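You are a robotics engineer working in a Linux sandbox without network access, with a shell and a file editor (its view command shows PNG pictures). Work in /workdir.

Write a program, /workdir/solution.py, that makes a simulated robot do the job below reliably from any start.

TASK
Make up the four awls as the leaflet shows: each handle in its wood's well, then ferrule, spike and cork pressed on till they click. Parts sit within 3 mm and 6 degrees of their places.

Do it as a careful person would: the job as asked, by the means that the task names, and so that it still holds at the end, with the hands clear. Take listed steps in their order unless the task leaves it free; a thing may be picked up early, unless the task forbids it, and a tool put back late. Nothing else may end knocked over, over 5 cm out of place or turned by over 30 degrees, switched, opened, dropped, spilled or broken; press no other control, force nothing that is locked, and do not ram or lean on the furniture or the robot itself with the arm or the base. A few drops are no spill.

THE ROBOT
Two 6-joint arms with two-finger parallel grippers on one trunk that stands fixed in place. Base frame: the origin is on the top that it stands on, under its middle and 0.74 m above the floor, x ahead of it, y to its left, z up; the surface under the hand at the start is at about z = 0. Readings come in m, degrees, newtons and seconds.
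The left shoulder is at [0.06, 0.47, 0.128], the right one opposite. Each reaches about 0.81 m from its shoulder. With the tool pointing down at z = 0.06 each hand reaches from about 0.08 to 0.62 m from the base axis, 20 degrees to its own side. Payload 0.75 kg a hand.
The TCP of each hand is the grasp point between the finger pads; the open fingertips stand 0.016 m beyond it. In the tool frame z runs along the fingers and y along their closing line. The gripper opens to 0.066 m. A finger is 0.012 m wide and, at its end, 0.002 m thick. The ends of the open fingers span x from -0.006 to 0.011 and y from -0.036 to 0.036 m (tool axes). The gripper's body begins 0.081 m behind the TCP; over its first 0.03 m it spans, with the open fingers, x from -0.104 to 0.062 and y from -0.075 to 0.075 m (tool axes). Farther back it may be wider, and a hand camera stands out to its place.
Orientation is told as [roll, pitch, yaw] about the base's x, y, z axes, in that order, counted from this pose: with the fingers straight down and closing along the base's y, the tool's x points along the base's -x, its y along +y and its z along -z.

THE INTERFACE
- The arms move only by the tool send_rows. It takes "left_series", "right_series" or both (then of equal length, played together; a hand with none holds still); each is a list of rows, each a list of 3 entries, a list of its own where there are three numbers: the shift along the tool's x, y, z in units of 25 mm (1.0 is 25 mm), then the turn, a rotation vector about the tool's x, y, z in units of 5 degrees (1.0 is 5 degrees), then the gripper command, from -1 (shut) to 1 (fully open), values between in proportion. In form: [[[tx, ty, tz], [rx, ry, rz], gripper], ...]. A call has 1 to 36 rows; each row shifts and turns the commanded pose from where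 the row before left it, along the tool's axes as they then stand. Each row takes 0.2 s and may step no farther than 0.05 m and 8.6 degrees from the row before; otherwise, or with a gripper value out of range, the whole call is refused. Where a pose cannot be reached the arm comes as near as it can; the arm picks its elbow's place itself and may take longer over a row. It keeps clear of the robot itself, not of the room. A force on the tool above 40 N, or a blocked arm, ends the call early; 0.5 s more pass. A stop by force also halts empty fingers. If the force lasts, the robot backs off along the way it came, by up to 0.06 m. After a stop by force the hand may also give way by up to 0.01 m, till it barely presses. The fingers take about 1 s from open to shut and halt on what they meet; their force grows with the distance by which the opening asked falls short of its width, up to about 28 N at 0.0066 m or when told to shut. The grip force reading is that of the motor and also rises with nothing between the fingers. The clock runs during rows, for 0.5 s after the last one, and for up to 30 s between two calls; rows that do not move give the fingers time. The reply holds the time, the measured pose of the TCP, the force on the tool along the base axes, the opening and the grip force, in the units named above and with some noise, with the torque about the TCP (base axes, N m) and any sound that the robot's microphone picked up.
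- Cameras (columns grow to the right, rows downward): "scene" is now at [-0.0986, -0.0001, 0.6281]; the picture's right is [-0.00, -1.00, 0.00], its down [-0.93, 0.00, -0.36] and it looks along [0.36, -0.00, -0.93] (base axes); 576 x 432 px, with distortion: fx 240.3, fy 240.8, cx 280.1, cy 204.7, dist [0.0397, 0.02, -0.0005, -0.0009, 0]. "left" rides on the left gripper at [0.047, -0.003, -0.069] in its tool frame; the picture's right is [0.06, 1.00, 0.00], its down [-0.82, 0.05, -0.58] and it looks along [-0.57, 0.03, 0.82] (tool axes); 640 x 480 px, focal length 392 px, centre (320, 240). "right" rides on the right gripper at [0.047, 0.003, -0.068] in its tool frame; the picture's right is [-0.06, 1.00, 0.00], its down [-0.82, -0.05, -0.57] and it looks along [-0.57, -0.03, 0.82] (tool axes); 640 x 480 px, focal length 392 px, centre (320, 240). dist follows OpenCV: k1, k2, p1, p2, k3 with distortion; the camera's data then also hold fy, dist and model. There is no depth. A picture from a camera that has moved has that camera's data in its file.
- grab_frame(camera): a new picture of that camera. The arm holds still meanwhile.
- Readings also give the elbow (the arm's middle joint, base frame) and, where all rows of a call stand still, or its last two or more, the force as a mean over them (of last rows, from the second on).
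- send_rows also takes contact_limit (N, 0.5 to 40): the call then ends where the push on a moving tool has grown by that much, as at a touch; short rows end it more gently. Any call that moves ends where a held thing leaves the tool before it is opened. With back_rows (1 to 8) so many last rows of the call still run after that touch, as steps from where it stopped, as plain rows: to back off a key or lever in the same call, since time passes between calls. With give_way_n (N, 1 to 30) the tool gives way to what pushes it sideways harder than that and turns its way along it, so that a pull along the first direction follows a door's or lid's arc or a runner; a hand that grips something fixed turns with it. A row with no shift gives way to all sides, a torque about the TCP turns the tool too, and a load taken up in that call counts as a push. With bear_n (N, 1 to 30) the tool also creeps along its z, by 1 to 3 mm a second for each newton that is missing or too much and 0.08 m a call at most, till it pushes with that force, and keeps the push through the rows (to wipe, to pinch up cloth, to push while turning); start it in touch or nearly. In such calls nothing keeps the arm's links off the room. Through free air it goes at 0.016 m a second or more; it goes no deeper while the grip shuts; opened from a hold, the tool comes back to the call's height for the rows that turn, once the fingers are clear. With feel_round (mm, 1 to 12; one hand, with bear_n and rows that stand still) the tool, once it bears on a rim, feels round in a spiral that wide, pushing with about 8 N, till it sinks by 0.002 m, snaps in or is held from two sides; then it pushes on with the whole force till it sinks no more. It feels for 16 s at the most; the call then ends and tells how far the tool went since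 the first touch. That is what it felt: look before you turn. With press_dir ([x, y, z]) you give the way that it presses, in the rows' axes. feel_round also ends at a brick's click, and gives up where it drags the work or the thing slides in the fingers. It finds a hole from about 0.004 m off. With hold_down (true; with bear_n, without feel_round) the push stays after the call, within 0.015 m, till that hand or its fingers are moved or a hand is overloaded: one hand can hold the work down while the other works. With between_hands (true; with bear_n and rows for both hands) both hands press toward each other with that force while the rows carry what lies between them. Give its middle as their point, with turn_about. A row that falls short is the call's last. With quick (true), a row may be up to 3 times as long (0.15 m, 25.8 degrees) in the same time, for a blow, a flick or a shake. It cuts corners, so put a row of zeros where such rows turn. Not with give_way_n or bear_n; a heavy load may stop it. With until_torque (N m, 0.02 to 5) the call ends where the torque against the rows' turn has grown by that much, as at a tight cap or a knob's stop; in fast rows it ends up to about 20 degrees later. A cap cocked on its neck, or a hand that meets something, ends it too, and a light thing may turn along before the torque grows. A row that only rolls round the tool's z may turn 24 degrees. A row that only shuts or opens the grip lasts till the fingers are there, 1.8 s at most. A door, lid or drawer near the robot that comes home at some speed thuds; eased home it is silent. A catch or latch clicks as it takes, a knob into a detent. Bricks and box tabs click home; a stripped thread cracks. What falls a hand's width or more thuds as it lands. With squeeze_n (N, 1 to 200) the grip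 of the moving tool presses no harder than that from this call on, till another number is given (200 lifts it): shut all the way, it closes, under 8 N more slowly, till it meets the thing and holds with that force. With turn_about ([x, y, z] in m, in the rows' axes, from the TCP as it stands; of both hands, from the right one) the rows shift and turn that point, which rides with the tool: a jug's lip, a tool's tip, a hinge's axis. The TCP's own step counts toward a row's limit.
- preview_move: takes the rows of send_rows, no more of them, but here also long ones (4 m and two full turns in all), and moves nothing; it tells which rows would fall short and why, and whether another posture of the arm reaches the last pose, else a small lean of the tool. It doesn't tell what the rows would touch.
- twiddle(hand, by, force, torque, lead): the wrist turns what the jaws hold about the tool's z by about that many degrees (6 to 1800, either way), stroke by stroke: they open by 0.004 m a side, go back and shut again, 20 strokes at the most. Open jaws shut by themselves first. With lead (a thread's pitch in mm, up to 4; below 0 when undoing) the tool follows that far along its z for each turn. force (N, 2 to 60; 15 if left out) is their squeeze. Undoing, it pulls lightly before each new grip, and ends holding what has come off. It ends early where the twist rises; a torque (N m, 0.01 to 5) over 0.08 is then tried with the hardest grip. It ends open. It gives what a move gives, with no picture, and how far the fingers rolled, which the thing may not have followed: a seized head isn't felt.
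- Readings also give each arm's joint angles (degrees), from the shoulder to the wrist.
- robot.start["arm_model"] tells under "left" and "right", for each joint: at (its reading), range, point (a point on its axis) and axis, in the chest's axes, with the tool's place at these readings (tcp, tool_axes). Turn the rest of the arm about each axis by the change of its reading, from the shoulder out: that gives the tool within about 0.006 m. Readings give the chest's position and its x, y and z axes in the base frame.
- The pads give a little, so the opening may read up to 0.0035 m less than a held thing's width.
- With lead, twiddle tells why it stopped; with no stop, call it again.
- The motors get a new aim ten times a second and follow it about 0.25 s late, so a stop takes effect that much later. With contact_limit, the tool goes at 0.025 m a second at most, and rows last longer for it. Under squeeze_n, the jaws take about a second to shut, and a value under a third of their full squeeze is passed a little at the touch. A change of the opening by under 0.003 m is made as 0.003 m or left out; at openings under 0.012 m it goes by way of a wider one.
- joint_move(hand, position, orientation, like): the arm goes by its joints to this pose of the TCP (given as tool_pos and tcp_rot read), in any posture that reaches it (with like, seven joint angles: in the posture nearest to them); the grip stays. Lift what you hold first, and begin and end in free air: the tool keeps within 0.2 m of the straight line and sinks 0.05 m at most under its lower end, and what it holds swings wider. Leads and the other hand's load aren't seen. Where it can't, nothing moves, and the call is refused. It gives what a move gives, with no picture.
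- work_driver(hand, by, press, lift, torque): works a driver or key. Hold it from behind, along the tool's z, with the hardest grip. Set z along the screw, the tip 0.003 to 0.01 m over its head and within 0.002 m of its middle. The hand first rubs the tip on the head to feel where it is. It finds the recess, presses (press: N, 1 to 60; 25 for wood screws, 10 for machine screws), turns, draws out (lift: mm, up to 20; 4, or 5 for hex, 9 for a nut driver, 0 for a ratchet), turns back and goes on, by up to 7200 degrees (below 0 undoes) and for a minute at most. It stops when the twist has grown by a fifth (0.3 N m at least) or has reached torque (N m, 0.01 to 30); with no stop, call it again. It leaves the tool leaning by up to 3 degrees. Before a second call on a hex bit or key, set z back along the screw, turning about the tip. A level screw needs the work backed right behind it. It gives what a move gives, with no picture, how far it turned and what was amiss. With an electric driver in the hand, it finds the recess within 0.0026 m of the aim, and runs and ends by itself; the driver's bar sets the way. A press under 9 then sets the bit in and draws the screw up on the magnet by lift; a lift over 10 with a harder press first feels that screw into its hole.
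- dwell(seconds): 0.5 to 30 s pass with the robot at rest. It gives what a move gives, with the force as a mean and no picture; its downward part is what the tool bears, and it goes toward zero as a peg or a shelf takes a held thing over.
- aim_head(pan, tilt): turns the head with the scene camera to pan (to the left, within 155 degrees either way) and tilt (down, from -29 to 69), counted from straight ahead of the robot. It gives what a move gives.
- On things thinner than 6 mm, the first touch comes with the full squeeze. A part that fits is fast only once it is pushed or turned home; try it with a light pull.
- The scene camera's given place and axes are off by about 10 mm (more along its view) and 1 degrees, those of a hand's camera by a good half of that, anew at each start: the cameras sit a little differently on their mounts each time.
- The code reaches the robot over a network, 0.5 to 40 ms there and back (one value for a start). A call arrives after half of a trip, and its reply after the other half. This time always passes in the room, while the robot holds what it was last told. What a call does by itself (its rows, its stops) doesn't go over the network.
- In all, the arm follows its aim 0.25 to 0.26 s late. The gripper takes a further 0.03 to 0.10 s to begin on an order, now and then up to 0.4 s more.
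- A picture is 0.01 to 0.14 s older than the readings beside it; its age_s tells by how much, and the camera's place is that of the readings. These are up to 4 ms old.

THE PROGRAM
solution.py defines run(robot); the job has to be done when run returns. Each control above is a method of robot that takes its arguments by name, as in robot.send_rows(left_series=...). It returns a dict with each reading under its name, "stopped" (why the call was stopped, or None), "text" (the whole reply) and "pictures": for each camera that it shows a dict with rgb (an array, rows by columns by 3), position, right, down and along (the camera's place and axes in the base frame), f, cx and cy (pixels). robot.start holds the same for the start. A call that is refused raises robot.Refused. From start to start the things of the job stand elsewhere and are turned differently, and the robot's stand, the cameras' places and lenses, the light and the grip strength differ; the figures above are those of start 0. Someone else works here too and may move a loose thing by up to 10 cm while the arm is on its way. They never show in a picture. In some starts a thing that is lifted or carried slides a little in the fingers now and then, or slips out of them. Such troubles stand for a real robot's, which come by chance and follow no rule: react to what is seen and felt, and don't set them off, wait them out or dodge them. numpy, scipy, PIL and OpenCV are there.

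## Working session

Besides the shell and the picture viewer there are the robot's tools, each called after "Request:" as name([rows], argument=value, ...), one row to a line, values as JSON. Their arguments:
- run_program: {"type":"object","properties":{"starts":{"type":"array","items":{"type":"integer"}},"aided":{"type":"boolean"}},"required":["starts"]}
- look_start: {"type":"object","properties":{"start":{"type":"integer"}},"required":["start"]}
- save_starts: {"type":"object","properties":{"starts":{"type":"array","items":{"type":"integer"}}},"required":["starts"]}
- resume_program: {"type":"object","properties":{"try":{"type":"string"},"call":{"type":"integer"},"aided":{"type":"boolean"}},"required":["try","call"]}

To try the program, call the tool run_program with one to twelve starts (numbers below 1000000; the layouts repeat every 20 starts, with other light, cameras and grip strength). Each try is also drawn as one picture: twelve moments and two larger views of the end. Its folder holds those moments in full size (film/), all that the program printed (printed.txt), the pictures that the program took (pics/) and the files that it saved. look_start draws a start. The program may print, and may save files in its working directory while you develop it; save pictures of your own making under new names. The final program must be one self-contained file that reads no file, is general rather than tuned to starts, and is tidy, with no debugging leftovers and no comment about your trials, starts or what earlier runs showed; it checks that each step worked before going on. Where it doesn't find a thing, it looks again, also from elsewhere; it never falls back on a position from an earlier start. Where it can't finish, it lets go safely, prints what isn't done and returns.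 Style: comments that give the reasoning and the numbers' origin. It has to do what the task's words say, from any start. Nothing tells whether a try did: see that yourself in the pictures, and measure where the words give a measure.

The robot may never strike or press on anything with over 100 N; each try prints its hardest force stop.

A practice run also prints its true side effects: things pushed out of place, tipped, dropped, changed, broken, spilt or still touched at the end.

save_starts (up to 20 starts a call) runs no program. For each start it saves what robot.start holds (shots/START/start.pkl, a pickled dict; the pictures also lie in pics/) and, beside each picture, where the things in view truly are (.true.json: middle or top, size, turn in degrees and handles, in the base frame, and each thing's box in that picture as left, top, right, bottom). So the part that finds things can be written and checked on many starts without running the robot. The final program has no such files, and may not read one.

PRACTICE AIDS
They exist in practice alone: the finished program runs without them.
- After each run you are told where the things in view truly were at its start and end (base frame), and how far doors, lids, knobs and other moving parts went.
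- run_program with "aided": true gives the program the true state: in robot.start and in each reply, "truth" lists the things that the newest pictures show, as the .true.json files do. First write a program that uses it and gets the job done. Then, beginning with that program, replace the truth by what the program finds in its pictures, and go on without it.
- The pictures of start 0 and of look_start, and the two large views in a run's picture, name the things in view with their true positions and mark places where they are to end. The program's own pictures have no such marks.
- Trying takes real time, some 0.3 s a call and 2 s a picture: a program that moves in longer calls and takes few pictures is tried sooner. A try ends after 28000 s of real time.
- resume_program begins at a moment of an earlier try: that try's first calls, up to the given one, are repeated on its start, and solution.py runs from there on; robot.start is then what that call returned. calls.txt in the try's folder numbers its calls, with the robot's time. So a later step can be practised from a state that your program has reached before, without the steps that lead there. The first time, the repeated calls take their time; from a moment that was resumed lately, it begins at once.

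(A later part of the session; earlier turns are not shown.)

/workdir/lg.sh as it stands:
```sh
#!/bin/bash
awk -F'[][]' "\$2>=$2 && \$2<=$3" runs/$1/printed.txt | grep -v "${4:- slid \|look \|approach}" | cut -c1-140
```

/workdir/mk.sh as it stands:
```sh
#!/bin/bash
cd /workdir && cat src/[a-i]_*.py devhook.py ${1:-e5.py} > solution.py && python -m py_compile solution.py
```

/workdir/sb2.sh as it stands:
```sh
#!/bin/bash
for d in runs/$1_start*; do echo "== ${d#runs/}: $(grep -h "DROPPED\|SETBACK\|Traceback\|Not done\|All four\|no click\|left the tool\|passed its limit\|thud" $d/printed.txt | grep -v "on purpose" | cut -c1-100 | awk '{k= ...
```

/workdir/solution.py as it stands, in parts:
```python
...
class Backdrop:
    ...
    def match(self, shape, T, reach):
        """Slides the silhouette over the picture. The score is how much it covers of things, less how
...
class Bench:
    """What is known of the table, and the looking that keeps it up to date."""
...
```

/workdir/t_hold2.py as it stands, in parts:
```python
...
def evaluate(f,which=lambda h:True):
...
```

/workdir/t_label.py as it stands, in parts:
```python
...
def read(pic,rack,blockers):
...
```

Request:
run_program(starts=[123,132,133,134,135,136,137,138,139,84], aided=true)

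```text
start 123: the program ran to its end; ended at 1521 s after 833 calls; force stops 0; side effects: none; picture: runs/049_start123/film.png
truly, at the start (base frame, m): blackwood handle middle [0.253, 0.304, 0.04], turned -85.0 degrees; boxwood handle middle [0.362, 0.345, 0.04], turned 106.0 degrees; padauk handle middle [0.276, 0.431, 0.04], turned 152.0 degrees; purpleheart handle middle [0.335, 0.027, 0.04], turned -20.0 degrees; brass ferrule middle [0.337, 0.184, 0.007], turned -117.0 degrees; steel spike middle [0.375, -0.125, 0.052], turned 77.0 degrees; cork guard middle [0.238, -0.122, 0.008], turned -145.0 degrees; brass ferrule middle [0.333, 0.425, 0.007], turned 161.0 degrees; steel spike middle [0.366, -0.164, 0.052], turned 77.0 degrees; cork guard middle [0.129, 0.092, 0.008], turned -71.0 degrees; brass ferrule middle [0.147, -0.017, 0.007], turned 58.0 degrees; steel spike middle [0.357, -0.203, 0.052], turned 77.0 degrees; cork guard middle [0.371, -0.066, 0.008], turned -143.0 degrees; brass ferrule middle [0.028, 0.229, 0.007], turned 56.0 degrees; steel spike middle [0.348, -0.242, 0.052], turned 77.0 degrees; cork guard middle [0.179, -0.277, 0.008], turned -81.0 degrees
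truly, at the end (base frame, m): blackwood handle middle [0.268, 0.186, 0.05], turned -94.0 degrees; boxwood handle middle [0.268, 0.122, 0.05], turned 92.0 degrees; padauk handle middle [0.268, 0.058, 0.05], turned 103.0 degrees; purpleheart handle middle [0.268, -0.006, 0.05], turned -34.0 degrees; brass ferrule middle [0.268, 0.058, 0.083], turned -12.0 degrees; cork guard middle [0.268, 0.058, 0.153], turned -41.0 degrees; brass ferrule middle [0.268, 0.122, 0.083], turned 117.0 degrees; steel spike middle [0.268, -0.006, 0.112], turned 102.0 degrees; cork guard middle [0.268, 0.122, 0.153], turned -88.0 degrees; brass ferrule middle [0.268, -0.006, 0.083], turned -20.0 degrees; cork guard middle [0.268, -0.006, 0.153], turned -7.0 degrees; brass ferrule middle [0.268, 0.186, 0.083], turned -67.0 degrees; cork guard middle [0.268, 0.186, 0.153], turned -78.0 degrees; star knob middle [0.23, -0.52, 0.012], turned 90.0 degrees; padauk segment middle [0.225, -0.625, 0.011], turned -93.0 degrees; walnut segment middle [0.3, -0.625, 0.011], turned -87.0 degrees

start 132: the program ran to its end; ended at 1509 s after 835 calls; force stops 0; side effects: none; picture: runs/049_start132/film.png
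truly, at the start (base frame, m): blackwood handle middle [0.555, 0.361, 0.04], turned -131.0 degrees; boxwood handle middle [0.204, 0.206, 0.04], turned 152.0 degrees; padauk handle middle [0.336, 0.469, 0.04], turned -163.0 degrees; purpleheart handle middle [0.226, 0.374, 0.04], turned 87.0 degrees; brass ferrule middle [0.153, 0.291, 0.007], turned 74.0 degrees; steel spike middle [0.381, -0.082, 0.052], turned 83.0 degrees; cork guard middle [0.225, -0.189, 0.008], turned 13.0 degrees; brass ferrule middle [0.365, 0.32, 0.007], turned 24.0 degrees; steel spike middle [0.376, -0.121, 0.052], turned 83.0 degrees; cork guard middle [0.198, -0.104, 0.008], turned 179.0 degrees; brass ferrule middle [0.272, -0.048, 0.007], turned -157.0 degrees; steel spike middle [0.371, -0.161, 0.052], turned 83.0 degrees; cork guard middle [0.137, -0.024, 0.008], turned -41.0 degrees; brass ferrule middle [0.307, 0.408, 0.007], turned 30.0 degrees; steel spike middle [0.366, -0.201, 0.052], turned 83.0 degrees; cork guard middle [0.186, -0.274, 0.008], turned -176.0 degrees
truly, at the end (base frame, m): blackwood handle middle [0.318, 0.236, 0.05], turned 42.0 degrees; boxwood handle middle [0.318, 0.172, 0.05], turned 167.0 degrees; padauk handle middle [0.318, 0.108, 0.05], turned 147.0 degrees; purpleheart handle middle [0.318, 0.044, 0.05], turned 25.0 degrees; brass ferrule middle [0.318, 0.172, 0.083], turned 89.0 degrees; steel spike middle [0.318, 0.236, 0.112], turned 96.0 degrees; cork guard middle [0.318, 0.044, 0.153], turned -59.0 degrees; brass ferrule middle [0.318, 0.236, 0.083], turned 78.0 degrees; steel spike middle [0.318, 0.172, 0.112], turned 116.0 degrees; cork guard middle [0.318, 0.108, 0.153], turned 152.0 degrees; brass ferrule middle [0.318, 0.108,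 0.083], turned -129.0 degrees; cork guard middle [0.318, 0.172, 0.153], turned -80.0 degrees; brass ferrule middle [0.318, 0.044, 0.083], turned -16.0 degrees; cork guard middle [0.318, 0.236, 0.153], turned 47.0 degrees; star knob middle [0.28, -0.47, 0.012], turned 90.0 degrees; padauk segment middle [0.275, -0.575, 0.011], turned -93.0 degrees

start 133: the program ran to its end; ended at 1636 s after 880 calls; force stops 0; side effects: none; picture: runs/049_start133/film.png
truly, at the start (base frame, m): blackwood handle middle [0.132, 0.093, 0.04], turned -131.0 degrees; boxwood handle middle [0.364, -0.016, 0.04], turned -21.0 degrees; padauk handle middle [0.195, 0.157, 0.04], turned 37.0 degrees; purpleheart handle middle [0.264, 0.296, 0.04], turned 110.0 degrees; brass ferrule middle [0.179, -0.127, 0.007], turned -154.0 degrees; steel spike middle [0.244, -0.205, 0.052], turned 89.0 degrees; cork guard middle [0.153, 0.008, 0.008], turned -4.0 degrees; brass ferrule middle [0.355, 0.105, 0.007], turned -92.0 degrees; steel spike middle [0.243, -0.245, 0.052], turned 89.0 degrees; cork guard middle [0.346, -0.088, 0.008], turned 8.0 degrees; brass ferrule middle [0.092, 0.192, 0.007], turned 12.0 degrees; steel spike middle [0.243, -0.285, 0.052], turned 89.0 degrees; cork guard middle [0.145, -0.339, 0.008], turned -135.0 degrees; brass ferrule middle [0.336, -0.139, 0.007], turned -30.0 degrees; steel spike middle [0.242, -0.325, 0.052], turned 89.0 degrees; cork guard middle [0.14, -0.041, 0.008], turned 132.0 degrees
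truly, at the end (base frame, m): blackwood handle middle [0.268, 0.086, 0.05], turned -64.0 degrees; boxwood handle middle [0.268, 0.022, 0.05], turned -5.0 degrees; padauk handle middle [0.268, -0.042, 0.05], turned 42.0 degrees; purpleheart handle middle [0.268, -0.106, 0.05], turned 86.0 degrees; brass ferrule middle [0.268, 0.022, 0.083], turned 115.0 degrees; steel spike middle [0.268, -0.042, 0.112], turned 59.0 degrees; cork guard middle [0.268, 0.022, 0.153], turned 29.0 degrees; brass ferrule middle [0.268, -0.042, 0.083], turned -10.0 degrees; steel spike middle [0.268, -0.106, 0.112], turned 100.0 degrees; cork guard middle [0.268, -0.042, 0.153], turned -81.0 degrees; brass ferrule middle [0.268, 0.086, 0.083], turned 99.0 degrees; cork guard middle [0.268, -0.106, 0.153], turned -7.0 degrees; brass ferrule middle [0.268, -0.106, 0.083], turned -134.0 degrees; steel spike middle [0.268, 0.086, 0.112], turned 72.0 degrees; cork guard middle [0.268, 0.086, 0.153], turned 34.0 degrees; star knob middle [0.23, -0.62, 0.012], turned 90.0 degrees

start 134: the program ran to its end; ended at 1706 s after 902 calls; force stops 0; side effects: none; picture: runs/049_start134/film.png
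truly, at the start (base frame, m): blackwood handle middle [0.318, 0.258, 0.04], turned 23.0 degrees; boxwood handle middle [0.452, -0.081, 0.04], turned 9.0 degrees; padauk handle middle [0.385, 0.182, 0.04], turned -139.0 degrees; purpleheart handle middle [0.284, 0.419, 0.04], turned 128.0 degrees; brass ferrule middle [0.426, -0.018, 0.007], turned 155.0 degrees; steel spike middle [0.328, -0.255, 0.052], turned 60.0 degrees; cork guard middle [0.137, -0.123, 0.008], turned -175.0 degrees; brass ferrule middle [0.445, 0.06, 0.007], turned -117.0 degrees; steel spike middle [0.308, -0.289, 0.052], turned 60.0 degrees; cork guard middle [0.492, -0.194, 0.008], turned -19.0 degrees; brass ferrule middle [0.16, 0.096, 0.007], turned -131.0 degrees; steel spike middle [0.288, -0.324, 0.052], turned 60.0 degrees; cork guard middle [0.469, -0.132, 0.008], turned -29.0 degrees; brass ferrule middle [0.483, 0.133, 0.007], turned 49.0 degrees; steel spike middle [0.268, -0.358, 0.052], turned 60.0 degrees; cork guard middle [0.554, -0.385, 0.008], turned 123.0 degrees
truly, at the end (base frame, m): blackwood handle middle [0.368, 0.086, 0.05], turned 8.0 degrees; boxwood handle middle [0.368, 0.022, 0.05], turned 28.0 degrees; padauk handle middle [0.368, -0.042, 0.05], turned -150.0 degrees; purpleheart handle middle [0.368, -0.106, 0.05], turned 28.0 degrees; brass ferrule middle [0.368, -0.106, 0.083], turned 58.0 degrees; cork guard middle [0.368, -0.106, 0.153], turned -41.0 degrees; brass ferrule middle [0.368, 0.022, 0.083], turned -174.0 degrees; cork guard middle [0.368, 0.086, 0.153], turned 49.0 degrees; brass ferrule middle [0.368, 0.086, 0.083], turned -84.0 degrees; steel spike middle [0.368, 0.022, 0.112], turned 66.0 degrees; cork guard middle [0.368, -0.042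, 0.153], turned -59.0 degrees; brass ferrule middle [0.368, -0.042, 0.083], turned 32.0 degrees; steel spike middle [0.368, 0.086, 0.112], turned 43.0 degrees; cork guard middle [0.368, 0.022, 0.153], turned -156.0 degrees; star knob middle [0.33, -0.62, 0.012], turned 90.0 degrees; drilled spike block middle [0.297, -0.308, 0.014], turned -120.0 degrees

start 135: the program ran to its end; ended at 1524 s after 837 calls; force stops 0; side effects: none; picture: runs/049_start135/film.png
truly, at the start (base frame, m): blackwood handle middle [0.173, 0.084, 0.04], turned -119.0 degrees; boxwood handle middle [0.293, 0.334, 0.04], turned 151.0 degrees; padauk handle middle [0.212, 0.407, 0.04], turned -23.0 degrees; purpleheart handle middle [0.217, 0.274, 0.04], turned 55.0 degrees; brass ferrule middle [0.217, 0.225, 0.007], turned 20.0 degrees; steel spike middle [0.334, -0.186, 0.052], turned 114.0 degrees; cork guard middle [0.087, -0.267, 0.008], turned 94.0 degrees; brass ferrule middle [0.466, 0.249, 0.007], turned -16.0 degrees; steel spike middle [0.35, -0.222, 0.052], turned 114.0 degrees; cork guard middle [0.091, -0.107, 0.008], turned 115.0 degrees; brass ferrule middle [0.193, 0.178, 0.007], turned 9.0 degrees; steel spike middle [0.366, -0.259, 0.052], turned 114.0 degrees; cork guard middle [0.267, -0.269, 0.008], turned -51.0 degrees; brass ferrule middle [0.215, -0.086, 0.007], turned 119.0 degrees; steel spike middle [0.382, -0.296, 0.052], turned 114.0 degrees; cork guard middle [0.215, -0.163, 0.008], turned 48.0 degrees
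truly, at the end (base frame, m): blackwood handle middle [0.318, 0.136, 0.05], turned -51.0 degrees; boxwood handle middle [0.318, 0.072, 0.05], turned 124.0 degrees; padauk handle middle [0.318, 0.008, 0.05], turned -58.0 degrees; purpleheart handle middle [0.318, -0.056, 0.05], turned 56.0 degrees; brass ferrule middle [0.318, 0.072, 0.083], turned 34.0 degrees; cork guard middle [0.318, 0.072, 0.153], turned 151.0 degrees; brass ferrule middle [0.318, 0.136, 0.083], turned -36.0 degrees; steel spike middle [0.318, 0.008, 0.112], turned 78.0 degrees; cork guard middle [0.318, -0.056, 0.153], turned -40.0 degrees; brass ferrule middle [0.318, 0.008, 0.083], turned 24.0 degrees; steel spike middle [0.318, 0.072, 0.112], turned 105.0 degrees; cork guard middle [0.318, 0.008, 0.153], turned -72.0 degrees; brass ferrule middle [0.318, -0.056, 0.083], turned 130.0 degrees; cork guard middle [0.318, 0.136, 0.153], turned 37.0 degrees; star knob middle [0.28, -0.57, 0.012], turned 90.0 degrees; padauk segment middle [0.275, -0.675, 0.011], turned -93.0 degrees

start 136: the program ran to its end; ended at 1705 s after 898 calls; force stops 0; side effects: none; picture: runs/049_start136/film.png
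truly, at the start (base frame, m): blackwood handle middle [0.282, 0.337, 0.04], turned 174.0 degrees; boxwood handle middle [0.185, 0.175, 0.04], turned 102.0 degrees; padauk handle middle [0.308, 0.442, 0.04], turned 144.0 degrees; purpleheart handle middle [0.342, 0.147, 0.04], turned -44.0 degrees; brass ferrule middle [0.371, 0.244, 0.007], turned 60.0 degrees; steel spike middle [0.344, -0.177, 0.052], turned 67.0 degrees; cork guard middle [0.307, 0.028, 0.008], turned -93.0 degrees; brass ferrule middle [0.202, 0.334, 0.007], turned -2.0 degrees; steel spike middle [0.328, -0.214, 0.052], turned 67.0 degrees; cork guard middle [0.346, -0.037, 0.008], turned -120.0 degrees; brass ferrule middle [0.107, 0.153, 0.007], turned 165.0 degrees; steel spike middle [0.313, -0.251, 0.052], turned 67.0 degrees; cork guard middle [0.207, 0.081, 0.008], turned 52.0 degrees; brass ferrule middle [0.321, -0.078, 0.007], turned 28.0 degrees; steel spike middle [0.297, -0.288, 0.052], turned 67.0 degrees; cork guard middle [-0.003, -0.212, 0.008], turned -47.0 degrees
truly, at the end (base frame, m): blackwood handle middle [0.268, 0.186, 0.05], turned 161.0 degrees; boxwood handle middle [0.268, 0.122, 0.05], turned 111.0 degrees; padauk handle middle [0.268, 0.058, 0.05], turned 90.0 degrees; purpleheart handle middle [0.268, -0.006, 0.05], turned -66.0 degrees; brass ferrule middle [0.268, 0.186, 0.083], turned 53.0 degrees; steel spike middle [0.268, -0.006, 0.112], turned 88.0 degrees; cork guard middle [0.268, -0.006, 0.153], turned -36.0 degrees; brass ferrule middle [0.268, 0.122, 0.083], turned -12.0 degrees; cork guard middle [0.268, 0.058, 0.153], turned -90.0 degrees; brass ferrule middle [0.268, 0.058, 0.083], turned -119.0 degrees; cork guard middle [0.268, 0.186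, 0.153], turned 30.0 degrees; brass ferrule middle [0.268, -0.006, 0.083], turned -13.0 degrees; cork guard middle [0.268, 0.122, 0.153], turned -77.0 degrees; star knob middle [0.23, -0.52, 0.012], turned 90.0 degrees; padauk segment middle [0.225, -0.625, 0.011], turned -93.0 degrees; walnut segment middle [0.3, -0.625, 0.011], turned -87.0 degrees

start 137: the program ran to its end; ended at 1574 s after 864 calls; force stops 0; side effects: none; picture: runs/049_start137/film.png
truly, at the start (base frame, m): blackwood handle middle [0.268, -0.02, 0.04], turned 104.0 degrees; boxwood handle middle [0.157, 0.172, 0.04], turned 0.0 degrees; padauk handle middle [0.342, 0.2, 0.04], turned 45.0 degrees; purpleheart handle middle [0.221, 0.355, 0.04], turned -159.0 degrees; brass ferrule middle [0.472, 0.089, 0.007], turned -59.0 degrees; steel spike middle [0.37, -0.292, 0.052], turned 130.0 degrees; cork guard middle [0.134, -0.248, 0.008], turned -178.0 degrees; brass ferrule middle [0.264, 0.056, 0.007], turned -121.0 degrees; steel spike middle [0.396, -0.323, 0.052], turned 130.0 degrees; cork guard middle [0.202, -0.1, 0.008], turned 130.0 degrees; brass ferrule middle [0.447, -0.139, 0.007], turned 75.0 degrees; steel spike middle [0.421, -0.354, 0.052], turned 130.0 degrees; cork guard middle [0.124, -0.322, 0.008], turned 170.0 degrees; brass ferrule middle [0.22, -0.014, 0.007], turned -50.0 degrees; steel spike middle [0.447, -0.385, 0.052], turned 130.0 degrees; cork guard middle [0.311, -0.198, 0.008], turned 167.0 degrees
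truly, at the end (base frame, m): blackwood handle middle [0.368, 0.086, 0.05], turned 124.0 degrees; boxwood handle middle [0.368, 0.022, 0.05], turned 58.0 degrees; padauk handle middle [0.368, -0.042, 0.05], turned 32.0 degrees; purpleheart handle middle [0.368, -0.106, 0.05], turned -117.0 degrees; brass ferrule middle [0.368, 0.022, 0.083], turned -82.0 degrees; steel spike middle [0.368, 0.086, 0.112], turned -168.0 degrees; cork guard middle [0.368, -0.042, 0.153], turned -172.0 degrees; brass ferrule middle [0.368, 0.086, 0.083], turned -106.0 degrees; steel spike middle [0.368, 0.022, 0.112], turned -162.0 degrees; cork guard middle [0.368, 0.086, 0.153], turned 48.0 degrees; brass ferrule middle [0.368, -0.042, 0.083], turned 176.0 degrees; steel spike middle [0.368, -0.042, 0.112], turned -136.0 degrees; cork guard middle [0.368, -0.106, 0.153], turned 164.0 degrees; brass ferrule middle [0.368, -0.106, 0.083], turned -71.0 degrees; steel spike middle [0.368, -0.106, 0.112], turned 180.0 degrees; cork guard middle [0.368, 0.022, 0.153], turned -69.0 degrees

start 138: the program ran to its end; ended at 1565 s after 843 calls; force stops 0; side effects: none; picture: runs/049_start138/film.png
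truly, at the start (base frame, m): blackwood handle middle [0.418, 0.41, 0.04], turned 47.0 degrees; boxwood handle middle [0.273, 0.134, 0.04], turned 165.0 degrees; padauk handle middle [0.204, 0.238, 0.04], turned -168.0 degrees; purpleheart handle middle [0.135, 0.082, 0.04], turned -154.0 degrees; brass ferrule middle [0.39, 0.254, 0.007], turned 65.0 degrees; steel spike middle [0.314, -0.238, 0.052], turned 108.0 degrees; cork guard middle [0.253, 0.216, 0.008], turned -89.0 degrees; brass ferrule middle [0.404, 0.361, 0.007], turned -83.0 degrees; steel spike middle [0.326, -0.276, 0.052], turned 108.0 degrees; cork guard middle [0.541, -0.355, 0.008], turned -1.0 degrees; brass ferrule middle [0.328, 0.286, 0.007], turned -19.0 degrees; steel spike middle [0.339, -0.314, 0.052], turned 108.0 degrees; cork guard middle [0.228, 0.008, 0.008], turned -39.0 degrees; brass ferrule middle [0.233, -0.245, 0.007], turned 139.0 degrees; steel spike middle [0.352, -0.352, 0.052], turned 108.0 degrees; cork guard middle [0.099, -0.091, 0.008], turned 11.0 degrees
truly, at the end (base frame, m): blackwood handle middle [0.368, 0.086, 0.05], turned 6.0 degrees; boxwood handle middle [0.368, 0.022, 0.05], turned 166.0 degrees; padauk handle middle [0.368, -0.042, 0.05], turned -164.0 degrees; purpleheart handle middle [0.368, -0.106, 0.05], turned -110.0 degrees; cork guard middle [0.368, 0.022, 0.153], turned 151.0 degrees; brass ferrule middle [0.368, 0.086, 0.083], turned -115.0 degrees; cork guard middle [0.368, 0.086, 0.153], turned -158.0 degrees; brass ferrule middle [0.368, 0.022, 0.083], turned -38.0 degrees; steel spike middle [0.368, 0.022, 0.112], turned 101.0 degrees; cork guard middle [0.368, -0.106, 0.153], turned -61.0 degrees; brass ferrule middle [0.368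, -0.106, 0.083], turned 58.0 degrees; steel spike middle [0.368, 0.086, 0.112], turned 111.0 degrees; cork guard middle [0.368, -0.042, 0.153], turned -58.0 degrees; star knob middle [0.33, -0.62, 0.012], turned 90.0 degrees; drilled spike block middle [0.333, -0.296, 0.014], turned -71.0 degrees; maple segment middle [0.25, -0.725, 0.011], turned -88.0 degrees

start 139: the program ran to its end; ended at 1532 s after 834 calls; force stops 0; side effects: none; picture: runs/049_start139/film.png
truly, at the start (base frame, m): blackwood handle middle [0.356, 0.257, 0.04], turned 10.0 degrees; boxwood handle middle [0.111, 0.132, 0.04], turned 124.0 degrees; padauk handle middle [0.204, 0.365, 0.04], turned 63.0 degrees; purpleheart handle middle [0.146, 0.058, 0.04], turned 66.0 degrees; brass ferrule middle [0.053, 0.321, 0.007], turned 164.0 degrees; steel spike middle [0.367, -0.04, 0.052], turned 57.0 degrees; cork guard middle [0.084, -0.21, 0.008], turned 26.0 degrees; brass ferrule middle [0.141, -0.155, 0.007], turned 62.0 degrees; steel spike middle [0.345, -0.074, 0.052], turned 57.0 degrees; cork guard middle [0.351, 0.149, 0.008], turned -44.0 degrees; brass ferrule middle [0.372, 0.106, 0.007], turned 160.0 degrees; steel spike middle [0.324, -0.107, 0.052], turned 57.0 degrees; cork guard middle [0.033, -0.291, 0.008], turned 41.0 degrees; brass ferrule middle [0.343, -0.218, 0.007], turned -179.0 degrees; steel spike middle [0.302, -0.141, 0.052], turned 57.0 degrees; cork guard middle [0.187, -0.096, 0.008], turned 167.0 degrees
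truly, at the end (base frame, m): blackwood handle middle [0.268, 0.186, 0.05], turned 5.0 degrees; boxwood handle middle [0.268, 0.122, 0.05], turned 63.0 degrees; padauk handle middle [0.268, 0.058, 0.05], turned 37.0 degrees; purpleheart handle middle [0.268, -0.006, 0.05], turned 148.0 degrees; brass ferrule middle [0.268, 0.186, 0.083], turned 96.0 degrees; steel spike middle [0.268, 0.186, 0.112], turned 90.0 degrees; cork guard middle [0.268, 0.122, 0.153], turned -67.0 degrees; brass ferrule middle [0.268, 0.058, 0.083], turned 21.0 degrees; steel spike middle [0.268, 0.122, 0.112], turned 105.0 degrees; cork guard middle [0.268, 0.186, 0.153], turned 28.0 degrees; brass ferrule middle [0.268, 0.122, 0.083], turned 145.0 degrees; cork guard middle [0.268, 0.058, 0.153], turned -81.0 degrees; brass ferrule middle [0.268, -0.006, 0.083], turned -106.0 degrees; steel spike middle [0.268, 0.058, 0.112], turned 79.0 degrees; cork guard middle [0.268, -0.006, 0.153], turned -39.0 degrees; star knob middle [0.23, -0.52, 0.012], turned 90.0 degrees

start 84: the program ran to its end; ended at 1487 s after 824 calls; force stops 0; side effects: none; picture: runs/049_start84/film.png
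truly, at the start (base frame, m): blackwood handle middle [0.371, 0.37, 0.04], turned 41.0 degrees; boxwood handle middle [0.172, 0.138, 0.04], turned 85.0 degrees; padauk handle middle [0.015, 0.144, 0.04], turned -132.0 degrees; purpleheart handle middle [0.295, 0.307, 0.04], turned 160.0 degrees; brass ferrule middle [0.377, 0.074, 0.007], turned 132.0 degrees; steel spike middle [0.227, -0.166, 0.052], turned 83.0 degrees; cork guard middle [0.039, -0.21, 0.008], turned -43.0 degrees; brass ferrule middle [0.178, -0.029, 0.007], turned -111.0 degrees; steel spike middle [0.222, -0.205, 0.052], turned 83.0 degrees; cork guard middle [0.282, -0.123, 0.008], turned 177.0 degrees; brass ferrule middle [0.311, 0.367, 0.007], turned -20.0 degrees; steel spike middle [0.217, -0.245, 0.052], turned 83.0 degrees; cork guard middle [0.383, 0.121, 0.008], turned 107.0 degrees; brass ferrule middle [0.134, 0.286, 0.007], turned 88.0 degrees; steel spike middle [0.212, -0.285, 0.052], turned 83.0 degrees; cork guard middle [0.349, -0.043, 0.008], turned 133.0 degrees
truly, at the end (base frame, m): blackwood handle middle [0.268, 0.186, 0.05], turned -11.0 degrees; boxwood handle middle [0.268, 0.122, 0.05], turned 101.0 degrees; padauk handle middle [0.268, 0.058, 0.05], turned -117.0 degrees; purpleheart handle middle [0.268, -0.006, 0.05], turned 132.0 degrees; brass ferrule middle [0.268, 0.058, 0.083], turned 163.0 degrees; steel spike middle [0.268, 0.186, 0.112], turned 123.0 degrees; cork guard middle [0.268, 0.058, 0.153], turned -63.0 degrees; brass ferrule middle [0.268, -0.006, 0.083], turned 145.0 degrees; steel spike middle [0.268, -0.006, 0.112], turned 91.0 degrees; cork guard middle [0.268, -0.006, 0.153], turned -99.0 degrees; brass ferrule middle [0.268,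 0.186, 0.083], turned -53.0 degrees; steel spike middle [0.268, 0.058, 0.112], turned 89.0 degrees; cork guard middle [0.268, 0.186, 0.153], turned 29.0 degrees; brass ferrule middle [0.268, 0.122, 0.083], turned 91.0 degrees; steel spike middle [0.268, 0.122, 0.112], turned 53.0 degrees; cork guard middle [0.268, 0.122, 0.153], turned 32.0 degrees
```

```bash
cd /workdir && ./sb2.sh 049 | cut -c1-300; cat > /tmp/x.py <<'EOF'
from t_hold2 import *
for r in evaluate(Bench.see_held,lambda h:h['run']=='048_start123'): print(' '.join('%.0f'%x for x in r[:,4]-r[0,4]))
EOF
./py /tmp/x.py; ./mk.sh; grep -c HELD_SPIKE solution.py; cat > /tmp/dips.py <<'EOF'
import glob,re,sys,collections
for run in sys.argv[1:]:
    C=collections.defaultdict(collections.Counter)
    for d in glob.glob('/workdir/runs/%s_start*'%run):
        kind=None;n=0
        for l in open(d+'/printed.txt').read().split('\n')+['[0] grip x']:
            m=re.match(r'\[(\d+)\] grip (\w+)',l)
            if m:
                if n: C[kind][n]+=1
                kind=m.group(2);n=0
            n+=' dipped seen' in l
    print(run,{k:sorted(v.items()) for k,v in C.items()})
EOF
./py /tmp/dips.py 046 048 049
```

```text
== 049_start123: [692] the cork was not seen; OK
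== 049_start132: [101] !! stopped in row 9 (left hand): the held thing left the tool; the commanded pose is now the m; Setback: stopped in row 9 (left hand): the held thing left the tool; the commanded pose is now the m; [101] stopped in row 9 (left hand): the held thing left the tool; the commanded
== 049_start133: OK
== 049_start134: [159] an awl did not stand upright; OK
== 049_start135: OK
== 049_start136: OK
== 049_start137: [631] the cork was not seen; [788] there was no free path; OK
== 049_start138: OK
== 049_start139: OK
== 049_start84: OK
0 -0 -1 1
0 -1 -1 2
0 0 4 0
0 1 -3 -1 -1 -5 1 1 0 -1 4 2 -0 4 0 0 -3 5 1 -1 3 5 5 -2 -0 -1 -1 5 4 5 -1 5 5 5 4 -1 -4 -3
0 -0 -0
0 2 3 2 1 2 2
2
046 {'handle': [(1, 48)], 'ferrule': [(1, 48)], 'spike': [(1, 47), (2, 1)], 'cork': [(1, 48)]}
048 {'handle': [(1, 48)], 'ferrule': [(1, 48)], 'spike': [(1, 46), (2, 2), (11, 1)], 'cork': [(1, 44)]}
049 {'handle': [(1, 40)], 'ferrule': [(1, 40)], 'spike': [(1, 39), (2, 1)], 'cork': [(1, 40)]}
```

```bash
cd /workdir && ./lg.sh 049_start134 148 176 " slid \|look \|approach\|vacancy\|trim " | head -40; echo; ./lg.sh 049_start137 778 796 | head -20; cat src/e_room.py | sed -n '/def travel/,$p'
```

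```text
[148] felt [ 0.4  0.2 11.5] [-3.9, -7.1, -2.1]
[149] felt [-0.0 -0.0  5.4] [-0.1, 0.0, -1.0]
[150] felt [-0.4 -0.9 -0.8] [2.8, 5.4, 0.6]
[150] dipped 0 0.00 [-0.4 -0.9 -6.8] [2.8, 5.4, 0.6]
[151] held 0.97 [ 0.7  0.2 -0.4 -0.2 -0.3  0.0]
[151] dipped seen [-0.3 -0.6 -6.7] 4.00
[152] lowered [-0.5 -0.7  3.3] [-3.3, -4.6, -3.1]
[153] felt [ 0.4 -0.5  6.3] [-2.5, -4.6, -2.8]
[154] felt [0.4 0.1 6.7] [-3.1, -8.1, -2.9]
[155] felt [0.5 1.1 8.6] [2.1, 2.5, 0.8]
[159] wedged? 0.52 0.92 [  0.4  32.9 -21.5] [-2.0 -4.4]
[159] SETBACK an awl did not stand upright
[166] wedged? 0.45 0.76 [  0.4  33.2 -21.2] [-2.2 -4.4]
[166] see handle 0.76
[168] see handle 0.91
[170] straighten 11.30 [-2.1 -4.5]
[174] see handle 0.82
[174] costs [ 0.5 99.0 99.0  1.3] 2
[174] plan handle [387.6 177.7  42.7] left 0.46 20 to [368.4 -45.8]

[781] see cork 1.00
[783] see cork 1.00
[784] trim [-0.1  1.2  0.1]
[785] grip cork 15.30
[788] held 0.92 [-0.3 -0.0 -0.2  0.0  0.1 -0.3]
[788] stop False [ 256.5 -139.6    8.8] [ 0.5 -0.9 -0.1] 6.68 q [ 67.3  35.1  90.2 -18.0  68.7 -45.3]
[788] SETBACK there was no free path
[792] stop False [ 209.4 -213.4    8.8] [ 0.3 -1.0 -0.1] 6.72 q [ 67.8  24.2 108.1 -13.8  65.4 -30.6]
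[795] held 0.96 [ 0.1 -0.3 -0.7 -0.3 -0.1 -0.1]
    def travel(self, arm, goal):
        """Takes the hand to a pose by a free path, after the other arm has made way."""
        for other in self.arms:
            if other is not arm and np.abs(other.q - self.home(other)).max() > 8 * DEG:
                self.park(other)
        arm.correct(None)
        arm.swing(self.route(arm, arm.solve(goal)) or [arm.q])
        arm.get_in_step()

    @staticmethod
    def home(arm):
        """Drawn in before its own shoulder, clear of the other arm's work and of the head's view."""
        return arm.chain.solve(pose(arm.chain.shoulder + [0.2, 0, 0.14], attitude(0, 0)))

    def park(self, arm):
        arm.correct(None)
        arm.swing(self.route(arm, self.home(arm)) or [arm.q])
```

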